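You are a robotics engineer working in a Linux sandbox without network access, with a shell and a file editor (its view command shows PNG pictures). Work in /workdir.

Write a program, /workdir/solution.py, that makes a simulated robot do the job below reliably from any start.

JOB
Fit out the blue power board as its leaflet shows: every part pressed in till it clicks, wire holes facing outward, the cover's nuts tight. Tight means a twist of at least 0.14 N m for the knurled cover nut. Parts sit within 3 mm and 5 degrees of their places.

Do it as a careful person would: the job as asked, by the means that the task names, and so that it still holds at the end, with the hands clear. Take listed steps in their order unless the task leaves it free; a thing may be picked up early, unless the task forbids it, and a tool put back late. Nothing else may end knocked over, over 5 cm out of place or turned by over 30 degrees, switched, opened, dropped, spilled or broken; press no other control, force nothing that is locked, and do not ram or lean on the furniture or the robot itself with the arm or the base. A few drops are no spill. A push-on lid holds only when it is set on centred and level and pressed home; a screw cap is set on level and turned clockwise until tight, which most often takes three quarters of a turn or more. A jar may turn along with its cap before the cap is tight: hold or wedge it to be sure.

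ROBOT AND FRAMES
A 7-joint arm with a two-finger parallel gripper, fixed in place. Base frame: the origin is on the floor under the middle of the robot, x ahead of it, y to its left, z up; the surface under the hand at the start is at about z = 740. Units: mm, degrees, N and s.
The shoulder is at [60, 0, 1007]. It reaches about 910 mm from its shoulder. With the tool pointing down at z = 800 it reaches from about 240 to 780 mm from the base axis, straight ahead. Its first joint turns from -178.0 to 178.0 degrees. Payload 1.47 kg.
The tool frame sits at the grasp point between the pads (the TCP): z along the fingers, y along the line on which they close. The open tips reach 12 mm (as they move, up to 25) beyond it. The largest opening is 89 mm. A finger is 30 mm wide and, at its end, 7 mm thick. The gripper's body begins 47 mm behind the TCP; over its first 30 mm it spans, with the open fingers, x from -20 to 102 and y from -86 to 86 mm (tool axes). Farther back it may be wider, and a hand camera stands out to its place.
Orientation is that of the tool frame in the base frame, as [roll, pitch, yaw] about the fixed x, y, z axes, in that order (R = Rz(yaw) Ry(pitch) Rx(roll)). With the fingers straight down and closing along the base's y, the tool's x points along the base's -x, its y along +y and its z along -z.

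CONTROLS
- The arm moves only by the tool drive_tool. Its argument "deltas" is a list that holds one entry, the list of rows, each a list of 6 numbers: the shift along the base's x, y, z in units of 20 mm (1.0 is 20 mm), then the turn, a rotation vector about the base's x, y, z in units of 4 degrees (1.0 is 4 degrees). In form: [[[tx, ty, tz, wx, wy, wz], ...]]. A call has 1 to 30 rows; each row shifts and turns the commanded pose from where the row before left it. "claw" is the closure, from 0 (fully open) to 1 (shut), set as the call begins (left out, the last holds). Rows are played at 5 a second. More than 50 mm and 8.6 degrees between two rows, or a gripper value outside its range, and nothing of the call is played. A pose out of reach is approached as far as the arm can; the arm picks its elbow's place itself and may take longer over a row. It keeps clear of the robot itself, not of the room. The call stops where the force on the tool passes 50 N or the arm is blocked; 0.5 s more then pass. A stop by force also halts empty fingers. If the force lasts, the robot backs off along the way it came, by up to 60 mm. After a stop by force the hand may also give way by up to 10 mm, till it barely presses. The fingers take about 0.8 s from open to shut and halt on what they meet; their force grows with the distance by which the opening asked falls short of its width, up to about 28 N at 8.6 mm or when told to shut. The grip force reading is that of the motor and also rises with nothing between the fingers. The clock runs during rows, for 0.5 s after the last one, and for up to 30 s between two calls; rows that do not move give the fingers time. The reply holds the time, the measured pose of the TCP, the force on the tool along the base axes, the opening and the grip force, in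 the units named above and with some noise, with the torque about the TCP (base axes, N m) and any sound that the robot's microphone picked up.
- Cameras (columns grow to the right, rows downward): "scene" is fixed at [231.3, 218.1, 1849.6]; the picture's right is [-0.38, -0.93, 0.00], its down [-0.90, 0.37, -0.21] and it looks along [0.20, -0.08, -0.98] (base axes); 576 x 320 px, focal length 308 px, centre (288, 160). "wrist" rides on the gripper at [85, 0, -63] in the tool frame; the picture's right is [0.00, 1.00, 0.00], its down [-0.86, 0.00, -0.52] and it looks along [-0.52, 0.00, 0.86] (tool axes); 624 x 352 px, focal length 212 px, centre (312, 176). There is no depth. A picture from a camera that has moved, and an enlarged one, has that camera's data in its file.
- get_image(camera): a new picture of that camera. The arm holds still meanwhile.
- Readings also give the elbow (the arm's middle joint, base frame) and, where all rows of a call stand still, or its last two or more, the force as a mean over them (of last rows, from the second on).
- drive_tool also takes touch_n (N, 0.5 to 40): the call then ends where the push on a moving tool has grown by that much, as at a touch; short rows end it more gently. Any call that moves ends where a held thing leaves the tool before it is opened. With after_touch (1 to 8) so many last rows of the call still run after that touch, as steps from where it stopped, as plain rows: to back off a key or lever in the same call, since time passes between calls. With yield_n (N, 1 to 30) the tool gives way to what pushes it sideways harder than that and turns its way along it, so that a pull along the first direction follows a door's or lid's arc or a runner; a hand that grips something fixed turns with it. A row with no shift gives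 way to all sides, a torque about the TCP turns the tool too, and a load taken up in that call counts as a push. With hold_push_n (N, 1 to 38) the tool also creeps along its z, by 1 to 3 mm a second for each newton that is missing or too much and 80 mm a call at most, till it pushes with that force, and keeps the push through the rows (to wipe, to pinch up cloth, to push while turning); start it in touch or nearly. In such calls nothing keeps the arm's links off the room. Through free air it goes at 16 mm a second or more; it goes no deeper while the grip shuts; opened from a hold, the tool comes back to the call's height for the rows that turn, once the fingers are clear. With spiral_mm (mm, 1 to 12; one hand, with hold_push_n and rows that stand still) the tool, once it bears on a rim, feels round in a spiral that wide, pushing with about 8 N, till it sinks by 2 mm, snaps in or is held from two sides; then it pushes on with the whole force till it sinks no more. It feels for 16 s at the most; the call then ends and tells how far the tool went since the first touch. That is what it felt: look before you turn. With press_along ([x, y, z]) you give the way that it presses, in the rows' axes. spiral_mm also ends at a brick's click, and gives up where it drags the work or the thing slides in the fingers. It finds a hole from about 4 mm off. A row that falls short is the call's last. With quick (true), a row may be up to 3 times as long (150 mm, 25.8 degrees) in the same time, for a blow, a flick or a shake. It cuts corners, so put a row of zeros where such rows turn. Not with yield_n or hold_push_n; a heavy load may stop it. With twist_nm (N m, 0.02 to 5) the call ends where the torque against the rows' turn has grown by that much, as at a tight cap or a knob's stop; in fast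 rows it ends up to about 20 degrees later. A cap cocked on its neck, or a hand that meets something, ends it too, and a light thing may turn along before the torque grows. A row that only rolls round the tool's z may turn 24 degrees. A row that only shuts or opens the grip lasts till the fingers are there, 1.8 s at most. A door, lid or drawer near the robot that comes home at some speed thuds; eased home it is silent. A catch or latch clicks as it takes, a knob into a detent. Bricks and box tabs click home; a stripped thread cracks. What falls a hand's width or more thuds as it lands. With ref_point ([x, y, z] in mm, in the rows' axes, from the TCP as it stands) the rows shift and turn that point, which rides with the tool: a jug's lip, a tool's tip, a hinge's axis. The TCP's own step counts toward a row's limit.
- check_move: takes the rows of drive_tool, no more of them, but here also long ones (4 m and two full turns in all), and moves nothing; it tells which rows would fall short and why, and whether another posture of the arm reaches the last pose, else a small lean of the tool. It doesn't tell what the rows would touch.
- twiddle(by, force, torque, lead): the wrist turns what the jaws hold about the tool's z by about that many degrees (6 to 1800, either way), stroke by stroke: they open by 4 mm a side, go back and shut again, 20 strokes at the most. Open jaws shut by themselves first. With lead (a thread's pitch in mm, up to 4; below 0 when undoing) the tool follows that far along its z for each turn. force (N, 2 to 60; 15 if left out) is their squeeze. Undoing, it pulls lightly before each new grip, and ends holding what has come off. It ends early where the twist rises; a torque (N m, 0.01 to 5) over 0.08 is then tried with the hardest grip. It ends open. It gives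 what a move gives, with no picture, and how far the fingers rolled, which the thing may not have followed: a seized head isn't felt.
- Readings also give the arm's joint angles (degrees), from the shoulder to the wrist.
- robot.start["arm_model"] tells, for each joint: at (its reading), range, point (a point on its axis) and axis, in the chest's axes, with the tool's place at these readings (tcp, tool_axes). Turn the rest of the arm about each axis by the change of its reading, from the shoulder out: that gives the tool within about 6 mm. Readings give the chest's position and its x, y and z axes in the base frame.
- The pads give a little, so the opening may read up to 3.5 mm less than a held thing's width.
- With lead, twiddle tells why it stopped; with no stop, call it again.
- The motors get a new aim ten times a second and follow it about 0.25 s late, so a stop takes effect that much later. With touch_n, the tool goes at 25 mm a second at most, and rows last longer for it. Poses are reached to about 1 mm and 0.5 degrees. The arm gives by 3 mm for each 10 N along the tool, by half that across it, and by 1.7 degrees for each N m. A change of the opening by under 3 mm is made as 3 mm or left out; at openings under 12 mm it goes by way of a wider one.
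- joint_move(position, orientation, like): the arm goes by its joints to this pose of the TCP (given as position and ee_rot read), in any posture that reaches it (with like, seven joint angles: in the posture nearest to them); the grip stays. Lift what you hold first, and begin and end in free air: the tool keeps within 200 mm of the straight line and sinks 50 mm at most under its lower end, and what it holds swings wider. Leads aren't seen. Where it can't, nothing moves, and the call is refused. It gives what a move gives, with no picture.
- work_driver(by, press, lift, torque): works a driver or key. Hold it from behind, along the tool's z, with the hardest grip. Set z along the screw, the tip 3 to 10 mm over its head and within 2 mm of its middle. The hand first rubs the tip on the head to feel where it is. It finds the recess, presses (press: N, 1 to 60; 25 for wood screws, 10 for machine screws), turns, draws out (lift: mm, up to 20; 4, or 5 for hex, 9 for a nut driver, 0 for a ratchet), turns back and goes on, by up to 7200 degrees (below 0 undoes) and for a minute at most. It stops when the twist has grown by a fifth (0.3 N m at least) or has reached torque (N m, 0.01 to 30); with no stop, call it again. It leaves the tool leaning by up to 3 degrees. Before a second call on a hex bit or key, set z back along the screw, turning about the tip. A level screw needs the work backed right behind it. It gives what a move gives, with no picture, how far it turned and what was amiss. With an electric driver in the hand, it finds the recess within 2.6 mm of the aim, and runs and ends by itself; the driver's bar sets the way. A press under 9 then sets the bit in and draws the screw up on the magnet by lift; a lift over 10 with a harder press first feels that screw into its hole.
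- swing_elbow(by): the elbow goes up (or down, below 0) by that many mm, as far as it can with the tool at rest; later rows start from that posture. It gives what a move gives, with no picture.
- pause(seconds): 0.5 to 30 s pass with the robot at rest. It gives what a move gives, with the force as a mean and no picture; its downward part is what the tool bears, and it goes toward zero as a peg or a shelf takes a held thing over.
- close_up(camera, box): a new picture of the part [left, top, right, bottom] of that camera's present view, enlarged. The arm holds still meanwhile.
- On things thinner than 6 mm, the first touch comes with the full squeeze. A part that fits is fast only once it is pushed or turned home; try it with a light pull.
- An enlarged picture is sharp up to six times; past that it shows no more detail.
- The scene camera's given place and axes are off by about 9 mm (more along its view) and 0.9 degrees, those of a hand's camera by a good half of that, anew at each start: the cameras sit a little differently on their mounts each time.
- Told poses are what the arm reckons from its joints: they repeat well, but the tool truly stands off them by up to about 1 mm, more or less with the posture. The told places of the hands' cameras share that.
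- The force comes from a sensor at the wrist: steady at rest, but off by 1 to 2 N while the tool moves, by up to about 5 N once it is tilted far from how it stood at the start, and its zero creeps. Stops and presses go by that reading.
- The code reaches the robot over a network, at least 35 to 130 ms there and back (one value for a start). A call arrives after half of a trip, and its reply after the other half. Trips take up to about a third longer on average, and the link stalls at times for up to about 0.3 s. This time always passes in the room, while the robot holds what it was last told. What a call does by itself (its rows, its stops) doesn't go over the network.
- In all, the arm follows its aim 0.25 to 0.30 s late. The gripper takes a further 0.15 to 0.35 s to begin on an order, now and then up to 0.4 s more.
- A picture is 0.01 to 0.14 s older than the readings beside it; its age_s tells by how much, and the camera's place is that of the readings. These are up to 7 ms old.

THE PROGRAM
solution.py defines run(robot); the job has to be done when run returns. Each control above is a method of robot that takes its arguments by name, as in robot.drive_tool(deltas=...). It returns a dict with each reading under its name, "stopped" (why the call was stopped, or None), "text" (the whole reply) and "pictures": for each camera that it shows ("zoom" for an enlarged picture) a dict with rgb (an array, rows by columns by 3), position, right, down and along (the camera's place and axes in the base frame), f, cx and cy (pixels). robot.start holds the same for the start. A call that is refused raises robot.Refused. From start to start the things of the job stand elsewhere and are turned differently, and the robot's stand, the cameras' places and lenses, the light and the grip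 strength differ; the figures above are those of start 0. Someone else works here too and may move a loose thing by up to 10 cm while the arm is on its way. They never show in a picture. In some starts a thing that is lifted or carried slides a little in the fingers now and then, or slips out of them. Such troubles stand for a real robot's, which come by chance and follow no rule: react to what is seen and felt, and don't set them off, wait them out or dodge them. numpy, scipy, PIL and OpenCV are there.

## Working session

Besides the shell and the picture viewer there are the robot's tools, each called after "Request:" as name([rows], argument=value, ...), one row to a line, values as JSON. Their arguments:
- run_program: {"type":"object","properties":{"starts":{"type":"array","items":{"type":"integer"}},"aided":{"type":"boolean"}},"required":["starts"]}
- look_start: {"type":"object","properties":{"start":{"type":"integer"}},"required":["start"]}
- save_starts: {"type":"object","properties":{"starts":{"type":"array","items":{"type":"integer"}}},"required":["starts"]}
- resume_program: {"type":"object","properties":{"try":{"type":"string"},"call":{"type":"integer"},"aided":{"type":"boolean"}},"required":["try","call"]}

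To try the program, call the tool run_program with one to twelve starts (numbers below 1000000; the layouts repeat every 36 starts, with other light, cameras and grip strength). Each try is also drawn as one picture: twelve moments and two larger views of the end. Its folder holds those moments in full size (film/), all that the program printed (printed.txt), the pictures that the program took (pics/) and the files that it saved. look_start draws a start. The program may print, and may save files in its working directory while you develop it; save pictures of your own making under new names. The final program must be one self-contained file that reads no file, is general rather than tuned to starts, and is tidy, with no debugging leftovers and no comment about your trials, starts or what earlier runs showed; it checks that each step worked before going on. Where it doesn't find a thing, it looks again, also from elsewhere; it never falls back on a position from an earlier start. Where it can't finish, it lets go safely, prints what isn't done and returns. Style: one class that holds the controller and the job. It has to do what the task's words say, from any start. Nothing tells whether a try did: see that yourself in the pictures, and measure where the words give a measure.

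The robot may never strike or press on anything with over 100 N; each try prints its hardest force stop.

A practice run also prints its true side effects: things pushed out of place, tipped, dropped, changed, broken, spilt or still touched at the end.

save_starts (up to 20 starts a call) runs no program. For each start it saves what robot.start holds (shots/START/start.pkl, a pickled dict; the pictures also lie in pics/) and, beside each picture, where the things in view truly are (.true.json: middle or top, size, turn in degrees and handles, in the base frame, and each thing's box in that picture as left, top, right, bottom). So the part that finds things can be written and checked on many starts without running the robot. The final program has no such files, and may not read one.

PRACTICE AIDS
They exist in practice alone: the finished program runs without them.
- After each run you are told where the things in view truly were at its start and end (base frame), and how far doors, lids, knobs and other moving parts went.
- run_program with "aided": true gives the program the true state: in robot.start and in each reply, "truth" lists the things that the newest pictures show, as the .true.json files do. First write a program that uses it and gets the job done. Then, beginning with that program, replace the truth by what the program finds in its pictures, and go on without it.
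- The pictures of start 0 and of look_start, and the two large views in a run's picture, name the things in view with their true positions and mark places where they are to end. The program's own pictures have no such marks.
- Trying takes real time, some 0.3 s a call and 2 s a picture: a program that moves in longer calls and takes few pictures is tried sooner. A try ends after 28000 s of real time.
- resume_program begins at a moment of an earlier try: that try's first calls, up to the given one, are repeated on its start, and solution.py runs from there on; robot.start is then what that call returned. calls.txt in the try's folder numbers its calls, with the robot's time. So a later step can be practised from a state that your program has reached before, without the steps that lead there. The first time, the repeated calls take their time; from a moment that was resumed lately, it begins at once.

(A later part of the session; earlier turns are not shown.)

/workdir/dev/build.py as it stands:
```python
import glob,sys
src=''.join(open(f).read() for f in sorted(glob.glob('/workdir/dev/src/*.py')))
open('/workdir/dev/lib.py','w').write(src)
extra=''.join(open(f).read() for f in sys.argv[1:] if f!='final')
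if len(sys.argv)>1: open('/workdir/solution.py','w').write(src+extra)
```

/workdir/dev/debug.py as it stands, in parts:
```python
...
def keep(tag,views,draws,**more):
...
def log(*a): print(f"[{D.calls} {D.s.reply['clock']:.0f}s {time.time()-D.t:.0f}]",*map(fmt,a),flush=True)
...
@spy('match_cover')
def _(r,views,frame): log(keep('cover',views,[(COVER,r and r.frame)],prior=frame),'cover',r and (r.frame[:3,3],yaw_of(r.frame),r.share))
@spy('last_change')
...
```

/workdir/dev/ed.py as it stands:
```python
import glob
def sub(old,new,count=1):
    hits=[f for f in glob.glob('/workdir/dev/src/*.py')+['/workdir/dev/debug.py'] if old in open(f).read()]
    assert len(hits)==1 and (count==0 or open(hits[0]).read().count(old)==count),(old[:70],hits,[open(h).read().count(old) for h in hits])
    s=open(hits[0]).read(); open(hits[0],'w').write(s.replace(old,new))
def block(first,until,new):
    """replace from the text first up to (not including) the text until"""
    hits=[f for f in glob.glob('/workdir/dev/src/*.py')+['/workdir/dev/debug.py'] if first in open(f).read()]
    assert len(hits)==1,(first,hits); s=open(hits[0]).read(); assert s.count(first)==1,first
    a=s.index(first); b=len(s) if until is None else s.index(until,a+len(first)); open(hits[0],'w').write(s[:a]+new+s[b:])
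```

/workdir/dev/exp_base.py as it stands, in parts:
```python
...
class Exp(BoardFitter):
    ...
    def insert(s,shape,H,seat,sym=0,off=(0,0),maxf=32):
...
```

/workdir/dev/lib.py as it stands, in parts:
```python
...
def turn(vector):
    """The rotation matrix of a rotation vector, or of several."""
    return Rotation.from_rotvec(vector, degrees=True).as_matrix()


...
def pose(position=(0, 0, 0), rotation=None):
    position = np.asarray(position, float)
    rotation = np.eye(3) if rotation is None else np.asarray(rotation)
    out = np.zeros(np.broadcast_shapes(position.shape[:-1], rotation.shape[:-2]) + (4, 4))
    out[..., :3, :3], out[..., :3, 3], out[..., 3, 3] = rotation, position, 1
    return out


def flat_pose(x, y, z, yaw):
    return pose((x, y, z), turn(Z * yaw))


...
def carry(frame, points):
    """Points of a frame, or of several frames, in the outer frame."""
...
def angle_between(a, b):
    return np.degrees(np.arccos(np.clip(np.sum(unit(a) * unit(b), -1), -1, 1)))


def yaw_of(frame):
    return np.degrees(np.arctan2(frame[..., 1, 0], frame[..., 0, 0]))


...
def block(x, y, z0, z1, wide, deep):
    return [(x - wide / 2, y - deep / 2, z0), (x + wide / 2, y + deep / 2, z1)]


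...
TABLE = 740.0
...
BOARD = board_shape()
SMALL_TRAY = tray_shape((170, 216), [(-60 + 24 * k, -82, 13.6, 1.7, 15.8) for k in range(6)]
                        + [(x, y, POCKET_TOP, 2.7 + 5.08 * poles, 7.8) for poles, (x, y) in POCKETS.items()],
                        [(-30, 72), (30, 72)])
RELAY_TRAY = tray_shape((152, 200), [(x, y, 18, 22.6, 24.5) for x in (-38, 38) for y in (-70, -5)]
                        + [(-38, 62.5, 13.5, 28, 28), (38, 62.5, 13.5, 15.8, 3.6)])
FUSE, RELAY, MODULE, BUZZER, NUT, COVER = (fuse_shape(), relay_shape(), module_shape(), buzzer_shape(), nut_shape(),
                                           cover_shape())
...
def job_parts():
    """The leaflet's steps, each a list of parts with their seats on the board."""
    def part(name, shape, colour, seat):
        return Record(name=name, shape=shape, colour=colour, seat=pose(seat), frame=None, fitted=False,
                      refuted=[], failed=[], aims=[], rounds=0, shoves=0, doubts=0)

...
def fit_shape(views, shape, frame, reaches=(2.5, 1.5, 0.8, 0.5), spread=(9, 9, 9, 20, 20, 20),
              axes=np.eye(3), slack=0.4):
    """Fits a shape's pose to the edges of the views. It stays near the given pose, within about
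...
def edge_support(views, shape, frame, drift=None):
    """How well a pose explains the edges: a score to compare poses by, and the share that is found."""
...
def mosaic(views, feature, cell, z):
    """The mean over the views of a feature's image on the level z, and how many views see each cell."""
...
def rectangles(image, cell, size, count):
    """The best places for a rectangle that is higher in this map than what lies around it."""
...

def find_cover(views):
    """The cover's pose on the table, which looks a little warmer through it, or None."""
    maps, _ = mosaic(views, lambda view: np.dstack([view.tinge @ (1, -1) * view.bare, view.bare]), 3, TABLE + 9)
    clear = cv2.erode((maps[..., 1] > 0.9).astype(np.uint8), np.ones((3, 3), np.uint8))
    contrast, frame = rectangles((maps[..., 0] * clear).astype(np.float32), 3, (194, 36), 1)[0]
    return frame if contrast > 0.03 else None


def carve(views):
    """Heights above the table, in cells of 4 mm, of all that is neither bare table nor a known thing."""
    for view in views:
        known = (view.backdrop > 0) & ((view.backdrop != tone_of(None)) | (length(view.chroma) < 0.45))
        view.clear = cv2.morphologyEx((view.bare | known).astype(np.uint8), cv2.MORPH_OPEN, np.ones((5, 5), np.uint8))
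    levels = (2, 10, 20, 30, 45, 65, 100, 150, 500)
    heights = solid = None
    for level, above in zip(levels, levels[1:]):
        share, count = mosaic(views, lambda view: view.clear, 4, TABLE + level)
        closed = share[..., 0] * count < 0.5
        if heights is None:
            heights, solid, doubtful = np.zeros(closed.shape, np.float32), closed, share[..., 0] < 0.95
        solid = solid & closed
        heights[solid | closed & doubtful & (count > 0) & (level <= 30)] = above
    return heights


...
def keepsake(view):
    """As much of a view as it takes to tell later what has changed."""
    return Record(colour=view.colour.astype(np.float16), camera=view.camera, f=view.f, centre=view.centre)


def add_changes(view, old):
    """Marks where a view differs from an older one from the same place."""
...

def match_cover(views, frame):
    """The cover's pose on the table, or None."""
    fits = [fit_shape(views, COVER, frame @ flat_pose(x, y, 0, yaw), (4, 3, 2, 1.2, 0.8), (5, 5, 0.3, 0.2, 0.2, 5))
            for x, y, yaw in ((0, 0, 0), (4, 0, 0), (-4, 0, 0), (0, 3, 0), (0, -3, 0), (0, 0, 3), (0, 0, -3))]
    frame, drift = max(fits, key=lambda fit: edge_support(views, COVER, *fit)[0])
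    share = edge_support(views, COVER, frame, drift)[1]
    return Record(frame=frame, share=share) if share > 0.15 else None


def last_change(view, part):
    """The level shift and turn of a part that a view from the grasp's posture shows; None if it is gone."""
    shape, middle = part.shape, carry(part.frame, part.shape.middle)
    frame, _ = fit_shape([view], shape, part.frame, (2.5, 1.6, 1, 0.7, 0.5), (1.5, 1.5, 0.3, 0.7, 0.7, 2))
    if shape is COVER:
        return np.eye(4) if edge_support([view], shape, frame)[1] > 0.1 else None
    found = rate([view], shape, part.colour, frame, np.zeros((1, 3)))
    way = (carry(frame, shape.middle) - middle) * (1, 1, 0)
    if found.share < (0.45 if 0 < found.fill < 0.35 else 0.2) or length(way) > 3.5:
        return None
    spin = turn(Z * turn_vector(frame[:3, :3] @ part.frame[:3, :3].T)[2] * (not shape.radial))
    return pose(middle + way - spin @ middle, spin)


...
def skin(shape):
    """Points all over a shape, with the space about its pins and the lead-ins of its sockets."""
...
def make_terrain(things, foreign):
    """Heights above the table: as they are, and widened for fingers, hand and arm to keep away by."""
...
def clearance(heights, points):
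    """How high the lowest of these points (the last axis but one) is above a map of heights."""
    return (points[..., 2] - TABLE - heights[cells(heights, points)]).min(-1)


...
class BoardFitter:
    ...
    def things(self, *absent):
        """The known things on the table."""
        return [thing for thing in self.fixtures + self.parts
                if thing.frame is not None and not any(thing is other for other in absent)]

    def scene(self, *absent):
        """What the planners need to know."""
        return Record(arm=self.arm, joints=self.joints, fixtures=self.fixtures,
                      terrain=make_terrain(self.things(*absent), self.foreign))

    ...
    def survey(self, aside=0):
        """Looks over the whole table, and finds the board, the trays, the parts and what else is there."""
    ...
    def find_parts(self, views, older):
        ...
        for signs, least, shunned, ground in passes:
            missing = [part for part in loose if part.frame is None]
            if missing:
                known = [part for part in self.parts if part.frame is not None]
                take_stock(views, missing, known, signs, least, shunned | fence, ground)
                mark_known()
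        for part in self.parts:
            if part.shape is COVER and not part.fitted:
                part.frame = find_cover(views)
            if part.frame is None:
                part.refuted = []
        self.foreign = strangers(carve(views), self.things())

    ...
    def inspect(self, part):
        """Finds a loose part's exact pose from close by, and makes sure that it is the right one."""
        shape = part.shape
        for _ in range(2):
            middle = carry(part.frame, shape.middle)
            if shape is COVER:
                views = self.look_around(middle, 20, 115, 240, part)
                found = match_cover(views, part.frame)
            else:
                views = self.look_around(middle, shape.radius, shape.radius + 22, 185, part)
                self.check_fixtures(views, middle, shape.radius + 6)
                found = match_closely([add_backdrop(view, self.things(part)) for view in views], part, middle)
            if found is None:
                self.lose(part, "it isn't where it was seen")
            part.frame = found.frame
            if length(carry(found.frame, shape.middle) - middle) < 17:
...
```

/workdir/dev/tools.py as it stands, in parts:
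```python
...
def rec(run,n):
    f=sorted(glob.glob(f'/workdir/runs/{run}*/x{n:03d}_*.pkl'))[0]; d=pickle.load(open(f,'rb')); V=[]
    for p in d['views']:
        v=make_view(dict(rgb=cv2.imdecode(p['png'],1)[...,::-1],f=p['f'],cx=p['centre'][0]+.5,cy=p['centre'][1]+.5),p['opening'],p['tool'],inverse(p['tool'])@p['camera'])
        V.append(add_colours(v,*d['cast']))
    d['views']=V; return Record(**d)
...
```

View /tmp/a.jpg

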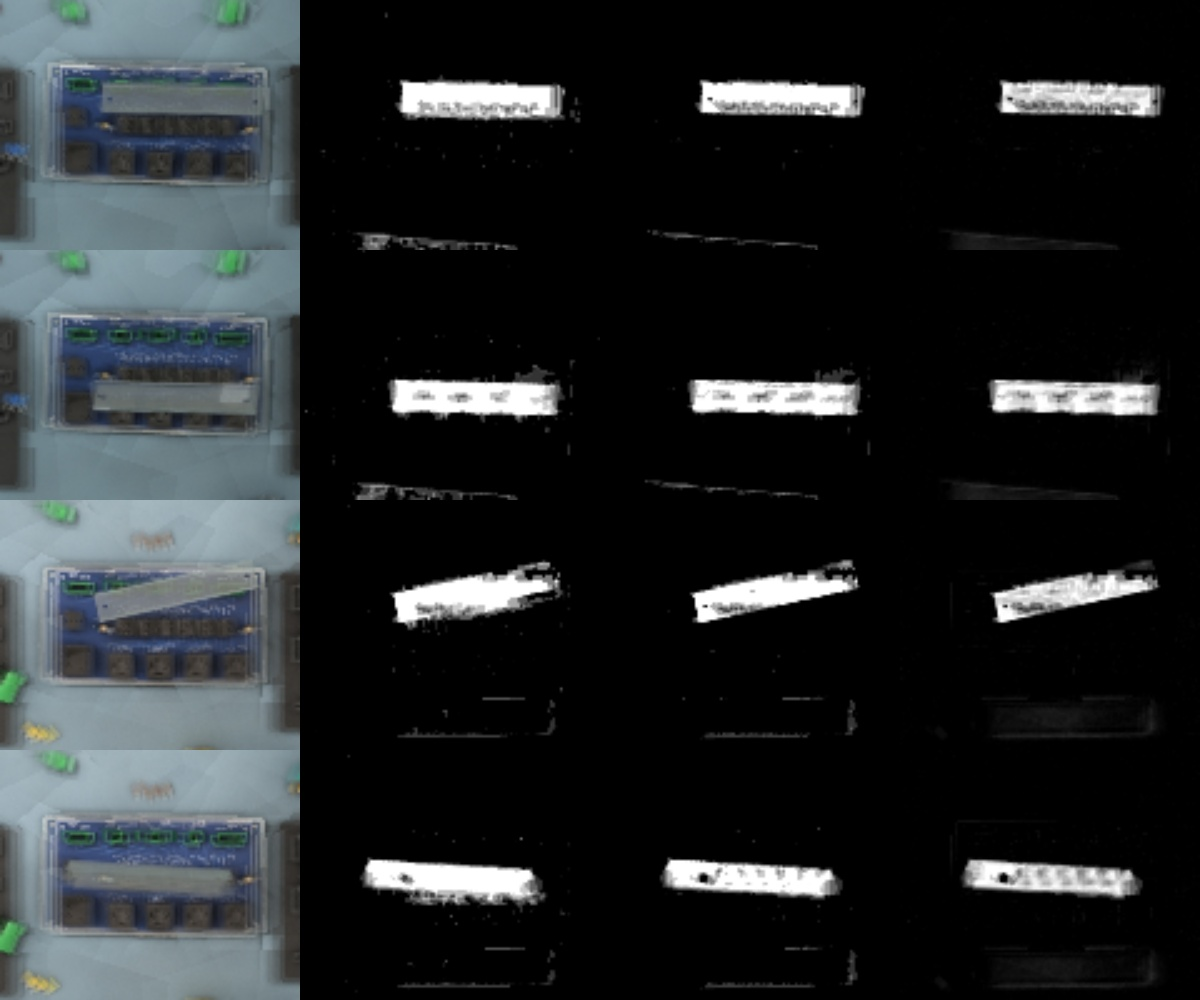

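```bash
cd /workdir/dev; export OMP_NUM_THREADS=1 OPENBLAS_NUM_THREADS=1; cat > /tmp/e.py <<'E'
import sys; sys.path.insert(0,'/workdir/dev')
from ed import *
block("def find_cover(views):","def carve(",'''def find_cover(views, compared):
    """The cover's place, or None. The table looks a little warmer through it; on darker things it shows
    as a change, if the views were compared with older ones."""
    maps, _ = mosaic(views, lambda view: np.dstack([view.tinge @ (1, -1) * view.bare, view.bare]), 3, TABLE + 9)
    signs = maps[..., 0] * cv2.erode((maps[..., 1] > 0.9).astype(np.uint8), np.ones((3, 3), np.uint8))
    if compared:
        signs = signs + 0.09 * mosaic(views, lambda view: view.changed & ~view.bare, 3, TABLE + 30)[0][..., 0]
    contrast, frame = rectangles(signs.astype(np.float32), 3, (194, 36), 1)[0]
    return frame if contrast > 0.03 else None


''')
sub("part.frame = find_cover(views)","part.frame = find_cover(views, bool(older))")
block("def match_cover(views, frame):","def last_change(",'''def match_cover(views, frame, terrain):
    """The cover's pose on the table, or aslant on whatever it has fallen on; or None."""
    frame = flat_pose(*carry(frame, COVER.middle)[:2], TABLE, yaw_of(frame))
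    fits = [fit_shape(views, COVER, frame @ flat_pose(x, y, 0, yaw), (4, 3, 2, 1.2, 0.8), (5, 5, 0.3, 0.2, 0.2, 5))
            for x, y, yaw in ((0, 0, 0), (4, 0, 0), (-4, 0, 0), (0, 3, 0), (0, -3, 0), (0, 0, 3), (0, 0, -3))]
    if clearance(terrain.fine, carry(frame, skin(COVER) * (0.94, 0.75, 0))) < -3:
        fits += [fit_shape(views, COVER, frame @ pose((0, y, z), turn((roll, pitch, 0))), (3, 2, 1.2, 0.8),
                           (4, 4, 4, 8, 4, 3), frame[:3, :3])
                 for y, z, roll, pitch in product((-3, 3), (5, 12, 19, 26), (-18, 0, 18), range(-10, 11, 5))]
    frame, drift = max(fits, key=lambda fit: edge_support(views, COVER, *fit)[0])
    share = edge_support(views, COVER, frame, drift)[1]
    return Record(frame=frame, share=share) if share > 0.15 else None


''')
sub("found = match_cover(views, part.frame)","found = match_cover(views, part.frame, self.scene(part).terrain)")
sub("def _(r,views,frame): log(keep('cover'","def _(r,views,frame,terrain): log(keep('cover'")
E
python3 /tmp/e.py; python3 build.py; cat > /tmp/c2.py <<'E'
import sys; sys.path.insert(0,'/workdir/dev')
from tools import *
import lib
_r=lib.rectangles
def rr(*a):
    o=_r(*a); print('contrast %.3f'%o[0][0],end=' '); return o
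lib.rectangles=rr
def terr(r):
    S={p.name:p.shape for s in job_parts() for p in s}; S.update({'board':BOARD,'small tray':SMALL_TRAY,'relay tray':RELAY_TRAY})
    return make_terrain([Record(shape=S[n],frame=f) for n,f in r.things.items() if n!='cover'],np.zeros((225,375),np.float32))
if sys.argv[1]=='a':
  for run in ('030_start47','030_start79'):
    old=[keepsake(v) for v in rec(run,1).views]
    for n in (5,9):
        r=rec(run,n)
        for v,o in zip(r.views,old): add_changes(v,o)
        f=find_cover(r.views,True); c=rec(run,n+1); t=time.time(); m=match_cover(c.views,f,terr(c))
        print(run,n,f[:2,3],round(yaw_of(f)),'->',carry(m.frame,COVER.middle),round(yaw_of(m.frame)),'tilt',round(angle_between(m.frame[:3,2],Z)),round(m.share,2),c.truth[0]['centre'],c.truth[0]['tilt'],'%.0fs'%(time.time()-t))
  for run in ('024_start12','024_start14','024_start27','026_start60','026_start56','029_start157','029_start170'):
    ns=sorted(int(os.path.basename(f)[1:4]) for f in glob.glob(f'/workdir/runs/{run}/*survey.pkl')); old=[keepsake(v) for v in rec(run,ns[0]).views]
    for n in ns[1:]:
        if n<3: continue
        r=rec(run,n)
        if 'cover' in r.fitted: continue
        for v,o in zip(r.views,old): add_changes(v,o)
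        f=find_cover(r.views,True); g=find_cover(r.views,False); print(run,n,None if f is None else (f[:2,3],round(yaw_of(f))),None if g is None else (g[:2,3],round(yaw_of(g))))
else:
  for f in sorted(glob.glob('/workdir/runs/02[4-9]*/x*_cover.pkl')):
    run=f.split('/')[-2]; c=rec(run,int(os.path.basename(f)[1:4])); T=terr(c); m=match_cover(c.views,c.prior,T)
    print(run[-5:],'perched' if clearance(T.fine, carry(c.prior, skin(COVER) * (0.94, 0.75, 0))) < -3 else '', (m.frame[:3,3]-c.prior[:3,3]).round(),round(m.share,2),end='; ')
E
python3 /tmp/c2.py a > /tmp/o1.txt 2>&1 & python3 /tmp/c2.py b; wait; echo; cat /tmp/o1.txt
```

```text
art12  [-0.  1. -0.] 0.53; art12  [-2. -2. -0.] 0.62; art14  [-1. -3. -0.] 0.53; art27  [-0. -2.  0.] 0.54; tart3  [-2. -3. -0.] 0.5; art41  [-1. -1. -0.] 0.47; art47  [-1.  1. -0.] 0.46; art56  [-0. -2.  0.] 0.67; art60  [-1.  1. -0.] 0.44; art73  [ 0. -2.  0.] 0.44; art79  [-1. -1.  0.] 0.49; art88  [-3. -1.  0.] 0.48; art96  [-1. -3. -0.] 0.56; rt157  [-3. -0.  0.] 0.45; rt167  [-1.  2. -0.] 0.36; rt168  [-1. -1.  0.] 0.45; rt169  [-1.  2.  0.] 0.39; rt170  [-1.  1.  0.] 0.49; rt174  [ 1. -0.  0.] 0.58; 
contrast 0.027 Traceback (most recent call last):
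  File "/tmp/c2.py", line 17, in <module>
    f=find_cover(r.views,True); c=rec(run,n+1); t=time.time(); m=match_cover(c.views,f,terr(c))
                                                                 ~~~~~~~~~~~^^^^^^^^^^^^^^^^^^^
  File "/workdir/dev/lib.py", line 1324, in match_cover
    frame = flat_pose(*carry(frame, COVER.middle)[:2], TABLE, yaw_of(frame))
                       ~~~~~^^^^^^^^^^^^^^^^^^^^^
  File "/workdir/dev/lib.py", line 46, in carry
    return frame[..., :3, :3] @ points + frame[..., :3, 3]
           ~~~~~^^^^^^^^^^^^^
TypeError: 'NoneType' object is not subscriptable
```

```bash
cd /workdir/dev; export OMP_NUM_THREADS=1 OPENBLAS_NUM_THREADS=1; sed -i 's/lambda view: view.changed & ~view.bare, 3/lambda view: view.changed, 3/' src/g_world.py; python3 build.py; python3 /tmp/c2.py a 2>&1
```

```text
contrast 0.069 030_start47 5 [511.  21.] 90 -> [514.46  22.02 753.59] 89 tilt 0 0.47 [513.0, 23.0, 761.0] 17 2s
contrast 0.075 030_start47 9 [571.  12.] 90 -> [571.59  12.13 765.37] 90 tilt 20 0.38 [572.0, 13.0, 768.0] 155 1s
contrast 0.060 030_start79 5 [496.  24.] 102 -> [495.72  24.53 765.74] 102 tilt 12 0.41 [495.0, 26.0, 765.0] 0 1s
contrast 0.073 030_start79 9 [541.  -9.] 86 -> [537.58  -8.29 758.89] 86 tilt 1 0.41 [539.0, -6.0, 777.0] 60 1s
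contrast 0.082 contrast 0.079 024_start12 78 (array([676., 144.]), 100) (array([676., 144.]), 100)
contrast 0.075 contrast 0.075 024_start14 33 (array([673., 102.]), 90) (array([673., 102.]), 90)
contrast 0.075 contrast 0.076 026_start60 55 (array([724., 138.]), 90) (array([724., 138.]), 90)
contrast 0.063 contrast 0.064 026_start56 8 (array([373.,  42.]), 74) (array([373.,  42.]), 74)
contrast 0.075 contrast 0.075 029_start157 37 (array([676.,  12.]), 104) (array([676.,  12.]), 104)
```

```bash
cd /workdir/dev; ls; ls src; wc -l src/*.py; awk 'length>120 {print FILENAME": "FNR}' src/*.py; cat build.py; free -m
```

```text
ba0.py
ba1.py
base0.py
build.py
cr.py
debug.py
ed.py
exp1.py
exp2.py
exp3.py
exp4.py
exp5.py
exp6.py
exp7.py
exp8.py
exp_base.py
fit_board.py
fit_fing.py
fit_parts.py
fit_trays.py
h0.npy
h1.pkl
lg.sh
lib.py
mo.py
mont.py
mount0.npy
o1.txt
o2.txt
ortho.py
p.py
prof
q.py
q2.py
rs.py
show.py
sim.py
src
src_020
src_024
src_026
src_026b
src_027
src_028
src_029
st.py
t.py
tools.py
w0.pkl
w11.pkl
w12.pkl
w14.pkl
w20.pkl
w24.pkl
w27.pkl
w28.pkl
w3.pkl
w31.pkl
w4.pkl
w5.pkl
a_geom.py
b_shape.py
c_models.py
d_view.py
d_w_colour.py
e_search.py
f_arm.py
g_world.py
g_x_match.py
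h_plan.py
m_control.py
    82 src/a_geom.py
   126 src/b_shape.py
   205 src/c_models.py
   155 src/d_view.py
   103 src/d_w_colour.py
   246 src/e_search.py
   103 src/f_arm.py
   232 src/g_world.py
   149 src/g_x_match.py
   478 src/h_plan.py
   723 src/m_control.py
  2602 total
import glob,sys
src=''.join(open(f).read() for f in sorted(glob.glob('/workdir/dev/src/*.py')))
open('/workdir/dev/lib.py','w').write(src)
extra=''.join(open(f).read() for f in sys.argv[1:] if f!='final')
if len(sys.argv)>1: open('/workdir/solution.py','w').write(src+extra)
               total        used        free      shared  buff/cache   available
Mem:            3984         381        3344          13         520        3603
Swap:              0           0           0
```

```bash
cd /workdir/dev; cat src/m_control.py
```

```text
# ---------------------------------------------------------------- the robot at work

CRUISE = 75      # how high above the table the hand travels
TIGHT = 0.2      # the twist that the nuts are given, in N m
ROUNDS = 30      # how often a part is gone for
PATIENCE = 1500  # and for how many seconds


class Trouble(Exception):
    """A step didn't work out; it may be tried again."""


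class BoardFitter:
    """The controller and the job."""

    def __init__(self, robot):
        self.robot = robot
        self.arm = arm_record(robot.start)
        self.hold, self.zero, self.clicks = None, np.zeros(3), 0
        self.note(robot.start)
        self.lens = robot.start["pictures"]["wrist"]
        self.mount = self.told = inverse(self.tool) @ camera_pose(self.lens)
        self.mount_quality, self.levelled, self.cast, self.first_views = 0.0, 0, None, []
        self.fixtures = [Record(name=name, shape=shape, colour=None, frame=None) for name, shape in
                         (("board", BOARD), ("small tray", SMALL_TRAY), ("relay tray", RELAY_TRAY))]
        self.board, self.steps = self.fixtures[0], job_parts()
        self.parts = [part for step in self.steps for part in step]
        self.foreign, self.stale = np.zeros((EXTENT / 4).astype(int), np.float32), True
        self.board_doubted = False

    def things(self, *absent):
        """The known things on the table."""
        return [thing for thing in self.fixtures + self.parts
                if thing.frame is not None and not any(thing is other for other in absent)]

    def scene(self, *absent):
        """What the planners need to know."""
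        return Record(arm=self.arm, joints=self.joints, fixtures=self.fixtures,
                      terrain=make_terrain(self.things(*absent), self.foreign))

    # ------------------------------------------------------------ moving

    def note(self, reply):
        self.reply = reply
        self.tool = pose(reply["position"], Rotation.from_euler("xyz", reply["ee_rot"], degrees=True).as_matrix())
        self.joints = np.array(reply["joint angles"], float)
        self.opening = float(reply["grip_width"])
        self.force = np.array(reply.get("mean force", reply["wrist_force"]), float) - self.zero
        self.clicks += "heard: snap" in reply.get("text", "")
        if self.hold and self.opening < max(1.5, self.hold.width - 8):
            self.hold, self.stale = None, True
            raise Trouble("it slipped out of the fingers")
        return reply

    def play(self, rows, **options):
        """Plays rows given in mm and degrees."""
        rows = np.array(rows, float).reshape(-1, 6) / (20, 20, 20, 4, 4, 4)
        return self.note(self.robot.drive_tool(deltas=[rows.tolist()], **options))

    def line(self, target, pace=30.0, rest=0, **options):
        """Goes straight to a pose, by pace mm a row at most; tells whether it got through."""
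        way = np.r_[target[:3, 3] - self.tool[:3, 3], turn_vector(target[:3, :3] @ self.tool[:3, :3].T)]
        count = int(max(1, np.ceil(length(way[:3]) / pace), np.ceil(length(way[3:]) / 7)))
        rows = [way / count] * count + [np.zeros(6)] * rest
        for first in range(0, len(rows), 30):
            if self.play(rows[first:first + 30], **options)["stopped"]:
                return False
        return True

    def shift(self, way, pace=30.0, **options):
        return self.line(shifted(self.tool, way), pace, **options)

    def settle(self, target, within=0.35, tries=4):
        """Makes up for what the arm falls short of a pose close by."""
        for _ in range(tries):
            off, turned = gap(self.tool, target)
            if off < within and turned < 0.5:
                break
            self.line(target, 10)

    def grip(self, opening):
        if abs(opening - self.opening) > 1.5:
            self.play(np.zeros((4, 6)), claw=float(np.clip(1 - opening / WIDEST, 0, 1)))

    def let_go(self, play):
        """Opens the jaws by so much; the part that they held is then where they had it."""
        hold, self.hold = self.hold, None
        hold.part.frame, hold.part.failed = self.tool @ hold.frame, []
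        self.grip(max(hold.width + play, 13))

    def touch(self, target, force, pace=2.0):
        """Goes from free air toward a pose; if it meets something, it eases off till it hardly presses
        and says so."""
        self.zero = self.zero + self.force
        if self.line(target, pace, touch_n=force):
            return False
        self.play(np.zeros((3, 6)))
        self.play([np.r_[0, 0, 0.3 * max(0, self.force[2]) + 0.4, 0, 0, 0], np.zeros(6), np.zeros(6)])
        return True

    def push(self, height, rim, limit, rocking=False):
        """Presses down in steps till a click, the limit of force, or until height() says that it is down;
        above the height rim it presses gently. It gives way to the sides, but takes back the arm's own
        drift under the load. It either rocks a part that sticks, or stops where one slides off."""
        first, sent, clicks, rocked = self.tool[:3, 3], np.zeros(3), self.clicks, 0
        for _ in range(32):
            rocked += rocking and self.force[2] > 18.5
            astray = first + turn(Z * 100 * rocked)[:, 0] * min(0.6 * rocked, 1.6) - self.tool[:3, 3]
            aside = 0.2 * self.force * (self.force[2] > 2) + (0.9 if rocking else 0.4) * astray * (self.force[2] > 4)
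            step = np.r_[aside[:2], -1.9 * (self.force[2] < limit)]
            self.play([np.r_[step, 0, 0, 0], np.zeros(6), np.zeros(6)])
            sent += step
            slid = self.force[2] > 11 and length((self.tool[:3, 3] - first)[:2]) > 2.4
            spent = rocked > 8 if rocking else slid or self.force[2] > (limit if height() < rim else min(limit, 13))
            if self.clicks > clicks or height() < -2.5 or spent:
                break
        self.play([np.r_[0.9 * (self.tool[:3, 3] - first - sent), 0, 0, 0], np.zeros(6), np.zeros(6)])

    def swing(self, target, joints):
        """Goes to a pose by the joints; where that is refused, along the same curve in rows."""
        angles = Rotation.from_matrix(target[:3, :3]).as_euler("xyz", degrees=True)
        try:
            self.note(self.robot.joint_move(position=target[:3, 3].tolist(), orientation=angles.tolist(),
                                            like=joints.tolist()))
        except self.robot.Refused:
            count = int(np.abs(joints - self.joints).max() / 2) + 3
            curve = forward(self.arm, np.linspace(self.joints, joints, count))[0]
            curve[0], curve[-1] = self.tool, target
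            rows = np.c_[np.diff(curve[:, :3, 3], axis=0),
                         turn_vector(curve[1:, :3, :3] @ np.swapaxes(curve[:-1, :3, :3], 1, 2))]
            for first in range(0, len(rows), 30):
                if self.play(rows[first:first + 30])["stopped"]:
                    break
        if self.reply["stopped"] or gap(self.tool, target)[0] > 25:
            self.stale = True
            raise Trouble("the arm was stopped on its way")

    def load(self):
        """The corners of what the hand holds, in the tool's frame."""
        return carry(self.hold.frame, self.hold.part.shape.corners) if self.hold else np.zeros((0, 3))

    def rise(self, scene):
        """Takes the hand up and out into the open."""
        for stop in way_out(scene, self.tool, self.opening, self.load(), CRUISE):
            if gap(self.tool, stop)[0] > 4:
                self.line(stop)

    def travel(self, target):
        """Goes to a pose over everything that is in the way, and comes down to it with care."""
        scene = self.scene()
        if self.hold:
            self.hold.carried = True
        self.rise(scene)
        scene.joints = self.joints
        above, outside = way_out(scene, target, self.opening, self.load(), CRUISE)
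        route = route_to(scene, outside, self.opening, self.load())
        for joints in route:
            self.swing(outside if joints is route[-1] else forward(self.arm, joints[None])[0][0], joints)
        if gap(outside, above)[0] > 1:
            self.line(above)
        if gap(above, target)[0] > 1:
            self.come_down(target)

    def come_down(self, target):
        if not self.line(target, 5, touch_n=7):
            self.stale = True
            raise Trouble("the hand met something on its way down")

    # ------------------------------------------------------------ seeing

    def picture(self, point=None, zoom=1.0):
        """A view of the hand camera, enlarged about a point."""
        if zoom <= 1:
            picture = self.robot.get_image(camera="wrist")["pictures"]["wrist"]
        else:
            size = np.array(self.lens["rgb"].shape[1::-1])
            local = carry(inverse(self.tool @ self.mount), point)
            middle = local[:2] / local[2] * self.lens["f"] + (self.lens["cx"], self.lens["cy"])
            span = np.round(size / zoom)
            corner = np.clip(np.round(middle - span / 2), 0, size - span)
            box = [int(value) for value in (*corner, *(corner + span))]
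            picture = self.robot.close_up(camera="wrist", box=box)["pictures"]["zoom"]
        return make_view(picture, self.opening, self.tool, self.mount)

    def look(self, point, radius, *absent):
        """A view of what lies within radius of a point, with the known things marked in it."""
        depth = carry(inverse(self.tool @ self.mount), point)[2]
        view = self.picture(point, min(6, self.lens["cy"] * depth / self.lens["f"] / radius))
        return add_backdrop(add_colours(view, *self.cast), self.things(*absent))

    def look_around(self, point, size, radius, distance, *absent):
        """Views of a thing of about this size from three sides."""
        self.rise(self.scene())
        self.grip(WIDEST)
        views = []
        for tool in viewpoints(self.scene(*absent), self.mount, point, size, distance, 3):
            self.travel(tool)
            views.append(self.look(point, radius, *absent))
        if not views:
            raise Trouble("there is no place to look from")
        return views

    def calibrate(self, tool):
        """Finds the camera's true place on the hand, from how it sees the fingers."""
        self.travel(tool)
        views = []
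        for opening in (16, 50, WIDEST):
            self.grip(opening)
            views.append(self.picture(carry(self.tool, Z * 10), 2.2 if opening > 60 else 3.5))
        mount, quality = fit_mount(views, self.told)
        if quality > self.mount_quality:
            self.mount, self.mount_quality = mount, quality

    def survey(self, aside=0):
        """Looks over the whole table, and finds the board, the trays, the parts and what else is there."""
        if self.cast is None:
            self.calibrate(pose((520, 0, TABLE + 160), DOWN))
        self.rise(self.scene())
        self.grip(WIDEST)
        views = []
        for eye, point, yaw in survey_stations(aside):
            self.travel(viewing_pose(self.mount, eye, point, yaw))
            views.append(self.picture(point, 2))
        self.cast = self.cast or colour_cast(views)
        shifted_fixtures = self.find_fixtures([add_colours(view, *self.cast) for view in views])
        self.find_parts(views, [] if aside else self.first_views)
        again = not self.first_views and self.mount_quality < 0.92
        if again:
            spot = free_spots(self.scene())[0][0]
            self.calibrate(pose(spot + turn(Z * bearing_of(spot)) @ (85, 0, 105), hand_down(bearing_of(spot))))
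        for fixture in shifted_fixtures:
            self.measure_fixture(fixture)
        if again and gap(views[0].camera, views[0].tool @ self.mount)[1] > 0.3:
            for view in views:
                view.camera = view.tool @ self.mount
            self.find_parts(views, [])
        if not aside and not self.first_views:
            self.first_views = [keepsake(view) for view in views]
        self.stale = False

    def find_fixtures(self, views):
        """Finds the board and the trays; returns those that aren't where they were."""
        filled, news = mosaic(views, lambda view: ~view.bare, 4, TABLE + 6)[0][..., 0], []
        for fixture in self.fixtures:
            frame = find_fixture(views, filled, 4, fixture.shape)
            if frame is not None and (fixture.frame is None or not same_place(fixture, frame)):
                self.put_fixture(fixture, frame)
                news.append(fixture)
        if self.board.frame is None:
            raise Trouble("the board isn't to be seen")
        return news

    def put_fixture(self, fixture, frame):
        fixture.frame = frame
        for part in self.parts:
            if part.fitted:
                part.frame = self.board.frame @ part.seat

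    def measure_fixture(self, fixture):
        """The exact pose of the board or a tray, and which way round it lies."""
        views = self.look_around(fixture.frame[:3, 3] + Z * 25, 30, 125, 260, fixture)
        fits = [fit_fixture(views, fixture.shape, fixture.frame @ flat_pose(0, 0, 0, yaw)) for yaw in (0, 180)]
        frame, share = max(fits, key=lambda fit: fit[1])
        if share < 0.3:
            self.stale = True
            raise Trouble(f"the {fixture.name} isn't where it was seen")
        self.put_fixture(fixture, flat_pose(*frame[:2, 3], TABLE, yaw_of(frame)))

    def check_fixtures(self, views, point, reach):
        """Brings the poses of the board and the trays near a point up to date; they may have been nudged."""
        for fixture in self.fixtures:
            if fixture.frame is not None and over(fixture, point, reach):
                frame = match_nearby([add_backdrop(view, self.things(fixture)) for view in views], fixture)
                if frame is None:
                    self.measure_fixture(fixture)
                else:
                    self.put_fixture(fixture, frame)

    def find_parts(self, views, older):
        """Keeps the loose parts that are where they were, and looks for the others, first where the
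        views differ from older ones; without those, it doubts all that have a missing part's colour.
        Then it maps what else is there."""
        def mark_known():
            for view in views:
                add_backdrop(view, [thing for thing in self.things() if thing.shape is not COVER or thing.fitted])

        loose = [part for part in self.parts if not part.fitted and part.shape is not COVER]
        muddled = {part.colour for part in loose if part.frame is None and not older}
        last = [None if part.colour in muddled else part.frame for part in loose]
        for part in loose:
            part.frame = None
        mark_known()
        for part, frame in zip(loose, last):
            if frame is not None and still_there(views, part, frame):
                part.frame = frame
        mark_known()
        heights = carve(views)
        big, fence = bulky(heights), out_of_bounds(strangers(heights, self.things()))
        usual, flat = big | footprint([self.board], 0), np.zeros(big.shape)
< truncated lines 300-416 >
...p.width > 8 else 2.7) < self.opening < max(grasp.span + 1, grasp.width + 2.1):
            part.failed.append(grasp.tool)
            self.grip(grasp.opening)
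            self.shift(grasp.up * 40)
            raise Trouble("the jaws didn't get it")
        squared = self.opening < grasp.width + 0.3 * (grasp.span - grasp.width)
        frame = inverse(self.tool) @ (target @ grasp.held if squared else part.frame)
        body = part.shape.body.mean(0)
        frame[1, 3] += (carry(grasp.held, body) - carry(frame, body))[1]
        self.hold, part.frame = Record(part=part, frame=frame, width=self.opening, carried=False), None
        self.shift(grasp.up * 10, 5)
        self.shift(grasp.up * 35, 18)
        self.look_at_hold()

    def shove(self, part, plan):
        """Shoves a part over what it lies on."""
        part.shoves += 1
        self.grip(WIDEST)
        self.travel(shifted(plan.tool, Z * 16))
        self.settle(shifted(plan.tool, Z * 16))
        if not self.touch(shifted(plan.tool, Z * -1.5), 2.5):
            self.play(np.zeros((3, 6)))
            if self.force[2] > 0.5:
                self.shift(Z * (0.5 + 0.3 * self.force[2]))
        first = self.tool
        self.shift(plan.stroke, 2.5, touch_n=3.5)
        short = length(plan.stroke) - gap(first, self.tool)[0]
        self.shift(unit(plan.stroke) * -1.5)
        self.shift(Z * 35, 12)
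        part.frame, part.failed = shifted(part.frame, unit(plan.way) * max(0, length(plan.way) - short)), []

    def put_down(self):
        """Sets the held part down, as near to upright as this hold allows."""
        hold, scene = self.hold, self.scene()
        shape = hold.part.shape
        ways = sorted(resting_ways(shape, hold.frame[None], hold.width), key=lambda way: way[2][0] + 20 * ~way[3][0])
        for purpose, up in [way[:2] for way in ways] + [(FETCH, -hold.frame[2, :3])]:
            frame = place_for(scene, shape, hold.frame, hold.width, up)
            if frame is not None:
                break
        else:
            raise Trouble("there is no room to put it down")
        hold.part.aims.append(purpose)
        self.travel(shifted(frame, Z * 22) @ inverse(hold.frame))
        self.look_at_hold()
        target = frame @ inverse(hold.frame)
        self.line(shifted(target, Z * 12), 5)
        self.settle(shifted(target, Z * 12))
        self.touch(shifted(target, Z * -1.5), 1.5, 1.5)
        self.let_go(10)
        self.shift(Z * 35, 12)

    def hover(self, seat, height):
        """Brings the held part over its seat, and returns the seat as the camera sees it from there."""
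        hold, on_board = self.hold, inverse(self.board.frame) @ seat
        hold.seat = seat
        self.travel(shifted(seat, Z * (height + 45)) @ inverse(hold.frame))
        wide = self.look(seat[:3, 3], 105, self.board)
        wide.screens.append((self.tool @ hold.frame, hold.part.shape.boxes))
        seat = self.see_board(wide) @ on_board
        self.come_down(shifted(seat, Z * height) @ inverse(hold.frame))
        if hold.part.shape is COVER:
            self.look_at_hold()
            near = self.look(seat[:3, 3], 95, self.board)
            near.screens.append((self.tool @ hold.frame, COVER.boxes))
        else:
            near = self.look(seat[:3, 3] + Z * (height - 3), 38, self.board)
            self.see_hold(near)
        self.check_hold()
        return sharpen_board([near, wide], seat @ inverse(on_board)) @ on_board

    def check_hold(self):
        """Makes sure that the held part, which may have slid or turned, can still be fitted."""
        hold, shape = self.hold, self.hold.part.shape
        tool = shifted(hold.seat, Z * max(shape.caught + 1.5, 6)) @ inverse(hold.frame)
        if not upright(shape, hold.frame) or hand_room(self.scene().terrain, tool, (hold.width,)) < 0:
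            raise Trouble("it has shifted in the fingers")
        if hold.share < 0.42 and shape is not COVER and hold.part.doubts < 2:
            hold.part.doubts += 1
            raise Trouble("it isn't clear how it sits in the fingers")

    def lower_onto(self, seat, clear, rim, deep, limit):
        """Lowers the held part from a clear height to its seat, and feels about for the way in till it
        clicks or gets below the height deep. Above the height rim it is pressed gently."""
        def height():
            return (self.tool @ self.hold.frame)[2, 3] - seat[2, 3]

        tries = [(0, 0, 0), (1.8, 0, 0), (-1.8, 0, 0), (0, 1.6, 0), (0, -1.6, 0), (3.4, 0, 0), (-3.4, 0, 0)]
        if self.hold.part.shape is BUZZER:
            tries[1:1] = [(0, 0, 14), (0, 0, -14)]
        ways, clicks = unit(self.tool[:3, :2].T * (1, 1, 0)), self.clicks
        for aside, across, yaw in tries:
            start = shifted(seat @ flat_pose(0, 0, clear, yaw), (aside, across) @ ways) @ inverse(self.hold.frame)
            self.line(start, 3)
            self.settle(start, 0.4, 3)
            self.touch(shifted(start, Z * -(clear + 1)), 2.5)
            if self.clicks == clicks:
                self.push(height, rim, limit)
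            if self.clicks > clicks or height() < deep:
                return
            self.shift(Z * (clear + 1 - height()), 4)
            self.look_at_hold()
            self.check_hold()
        self.board_doubted = True
        raise Trouble("it doesn't go in")

    def seated_pose(self, part, seat):
        """A part's pose against its seat, seen from where the hand is, or None if it isn't there."""
        view = self.look(carry(seat, part.shape.body.mean(0)), part.shape.radius + 10, part)
        return match_seated(view, part.shape, seat)

    def press_in(self, part, seat):
        """Presses the held part into its socket, and tells whether it clicked."""
        shape = part.shape
        seat = self.hover(seat, shape.pins + 9)
        clicks = self.clicks
        self.lower_onto(seat, shape.pins + 3.5, shape.pins - 0.6, shape.caught + 1, 21)
        self.let_go(6)
        self.shift(Z * (shape.body[1, 2] + 18), 12)
        return self.clicks > clicks

    def press_home(self, part, seat):
        """Gives a part that stands in its socket the last push, with the shut fingertips."""
        shape, scene = part.shape, self.scene(part)
        top = carry(part.frame, Z * shape.body[1, 2])
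        yaws = yaw_of(seat) + np.arange(0, 360, 90) + 90 * (part.colour == "green")
        tools = pose(np.r_[top[:2], seat[2, 3] + shape.body[1, 2] + tip_of(0)], [hand_down(yaw) for yaw in yaws])
        costs = np.array([0, 1, 0, 1]) + 9 * (hand_room(scene.terrain, tools, (0,)) < 0)
        home = tools[cheapest(scene.arm, scene.terrain, scene.joints, tools, costs) or 0]
        above = shifted(home, Z * (part.frame[2, 3] - seat[2, 3] + 4))
        self.grip(0)
        self.travel(shifted(above, Z * 12))
        self.line(above, 6)
        self.settle(above)
        clicks = self.clicks
        self.touch(home, 2.5)
        if self.clicks == clicks:
            self.push(lambda: self.tool[2, 3] - home[2, 3], 99, 36, True)
        left = self.tool[2, 3] - home[2, 3]
        self.shift(Z * 25, 12)
        if self.clicks == clicks:
            self.grip(45)
            off = self.seated_pose(part, seat)
            if off is None or off[2, 3] > 0.9 or abs(left) > 1.5:
                raise Trouble("it hasn't clicked home")

    def put_on_cover(self, part, seat):
        """Lowers the held cover over the studs."""
        seat = self.hover(seat, STUD_TOP - COVER_REST - 7)
        self.lower_onto(seat, STUD_TOP - COVER_REST - 10, 1.8, 1.8, 5)
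        self.let_go(8)
        self.shift(Z * 35, 12)

    def screw_on(self, part, seat):
        """Slips the held nut onto its stud and tightens it."""
        seat = self.hover(seat, STUD_TOP - seat[2, 3] + TABLE + 7)
        self.lower_onto(seat, STUD_TOP - COVER_REST - 15 + 2.5, 9, 9, 7)
        if (self.tool @ self.hold.frame)[2, 3] < seat[2, 3] + 0.3:
            raise Trouble("it slides past the thread")
        self.let_go(9)
        self.tighten(part, seat)

    def tighten(self, part, seat):
        """Turns the nut between the open jaws till the twist has twice risen to what is asked."""
        start, tight = pose(seat[:3, 3] + Z * (5 + tip_of(22)), hand_down(yaw_of(self.tool))), 0
        for _ in range(7):
            self.line(start, 3)
            self.settle(start, 0.3)
            stopped = self.note(self.robot.twiddle(by=1440, force=15, torque=TIGHT, lead=0.8))["stopped"]
            tight = tight + 1 if "rose to the torque" in (stopped or "") else 0
            if tight == 2 or self.opening < 18:
                break
        self.shift(Z * 35, 12)
        off = self.seated_pose(part, seat)
        if tight < 2 or off is None or off[2, 3] > 4:
            raise Trouble("it isn't tight on the cover")

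    def finish(self, part):
        """Takes up the work on a part that is already in its socket or on a stud; tells whether it was."""
        for other in (other for other in self.parts if other is part or other.shape is part.shape is NUT):
            for seat in seats_of(other, self.board):
                off, turned = (inverse(seat) @ part.frame)[:3, 3], gap(seat, part.frame)[1]
                if part.shape.pins and length(off[:2]) < 2.5 and off[2] < part.shape.pins - 0.4 and turned < 12:
                    self.press_home(part, seat)
                    return True
                if part.shape is NUT and length(off[:2]) < 4.5 and off[2] < 11 and part.frame[2, 2] > 0.8:
                    if other.fitted:
                        self.lose(part, f"that is the {other.name}")
                    part.seat, other.seat = other.seat, part.seat
                    seat = shifted(seat, np.r_[part.frame[:2, 3] - seat[:2, 3], 0])
                    self.grip(36)
                    self.travel(pose(seat[:3, 3] + Z * (9 + tip_of(22)), hand_down(bearing_of(seat[:3, 3]))))
                    self.tighten(part, seat)
                    return True
        return False

    # ------------------------------------------------------------ the job

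    def make_room(self, part):
        """Moves aside a loose neighbour that keeps the jaws from a part; tells whether there is one."""
        loose = [other for other in self.parts if other is not part and other.frame is not None and not other.fitted]
        for other in sorted(loose, key=lambda other: gap(other.frame, part.frame)[0])[:3]:
            grasp = gap(other.frame, part.frame)[0] < 130 and choose_grasp(self.scene(part, other), part)
            if grasp and grasp.risk < RISKY:
                self.inspect(other)
                grasp = choose_grasp(self.scene(other), other, False)
                if grasp:
                    self.pick(other, grasp)
                    self.put_down()
                    return True
        return False

    def take(self, part, to_fit):
        """Picks a part up or, if it lies awkwardly, makes that easier. Tells whether it is held."""
        scene = self.scene(part)
        grasp = choose_grasp(scene, part, to_fit)
        if grasp is None or grasp.risk > RISKY:
            plan = part.shoves < 2 and part.shape is not COVER and choose_shove(scene, part, 3)
            if not plan and (grasp is None or len(part.failed) > 1):
                if self.make_room(part):
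                    return False
                plan = part.shape is not COVER and choose_shove(scene, part, -12)
            if plan:
                self.shove(part, plan)
                return False
        if grasp is None:
            self.foreign = trimmed(self.foreign, part.frame[:3, 3])
            raise Trouble("the jaws can't get at it")
        self.pick(part, grasp)
        return True

    def advance(self, part):
        """Takes a part and fits it or, if it doesn't lie right for that, sets it down better.
        Tells whether it is fitted."""
        for aside in (0, 9, -9):
            if self.stale or part.frame is None:
                self.survey(aside)
        if part.frame is None:
            part.rounds += ROUNDS // 2
            raise Trouble("it isn't to be seen")
        if self.board_doubted:
            self.measure_fixture(self.board)
            self.board_doubted = False
        self.inspect(part)
        if self.finish(part):
            return True
        to_fit = part.shape is not BUZZER or leaning(part.frame) or part.rounds > 5
        if not self.take(part, to_fit):
            return False
        seat = seat_for(self.scene(), part, self.hold.frame, self.hold.width, 0.9) if to_fit else None
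        if seat is None:
            self.put_down()
            return False
        if part.shape.pins:
            return self.press_in(part, seat)
        (self.put_on_cover if part.shape is COVER else self.screw_on)(part, seat)
        return True

    def free_hand(self):
        """Puts down whatever the hand holds, and takes the hand up."""
        for _ in range(3):
            try:
                self.rise(self.scene())
                if self.hold:
                    self.put_down()
                    self.rise(self.scene())
                return
            except (Trouble, self.robot.Refused) as trouble:
                print(f"While freeing the hand: {trouble}")

    def fit(self, part):
        """Goes for a part till it is fitted, or has had its rounds or its time."""
        until = self.reply["clock"] + PATIENCE
        while not part.fitted and part.rounds < ROUNDS and self.reply["clock"] < until:
            part.rounds += 1
            try:
                if self.advance(part):
                    part.fitted, part.frame = True, self.board.frame @ part.seat
            except (Trouble, self.robot.Refused) as trouble:
                print(f"{part.name}: {trouble}")
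                self.free_hand()

    def do_step(self, parts):
        """Fits the parts of one of the leaflet's steps, and tells whether all of them are in."""
        # The leaning hand needs the next socket empty, and its wrist is freer facing away from the base.
        inward = parts[0].shape is FUSE and self.board.frame[:2, 0] @ unit(self.board.frame[:2, 3]) < -0.5
        for part in parts[::-1] if inward else parts:
            self.fit(part)
        return all(part.fitted for part in parts)

    def fit_out(self):
        """Works through the leaflet's steps in their order."""
        for aside in (0, 9, -9):
            try:
                if self.stale:
                    self.survey(aside)
            except (Trouble, self.robot.Refused) as trouble:
                print(f"While looking over the table: {trouble}")
        for parts in self.steps:
            if self.board.frame is None or not self.do_step(parts):
                break
        self.free_hand()
        left = [part.name for part in self.parts if not part.fitted]
        print("Not fitted: " + ", ".join(left) if left else "The board is fitted out.")


def run(robot):
    BoardFitter(robot).fit_out()
```

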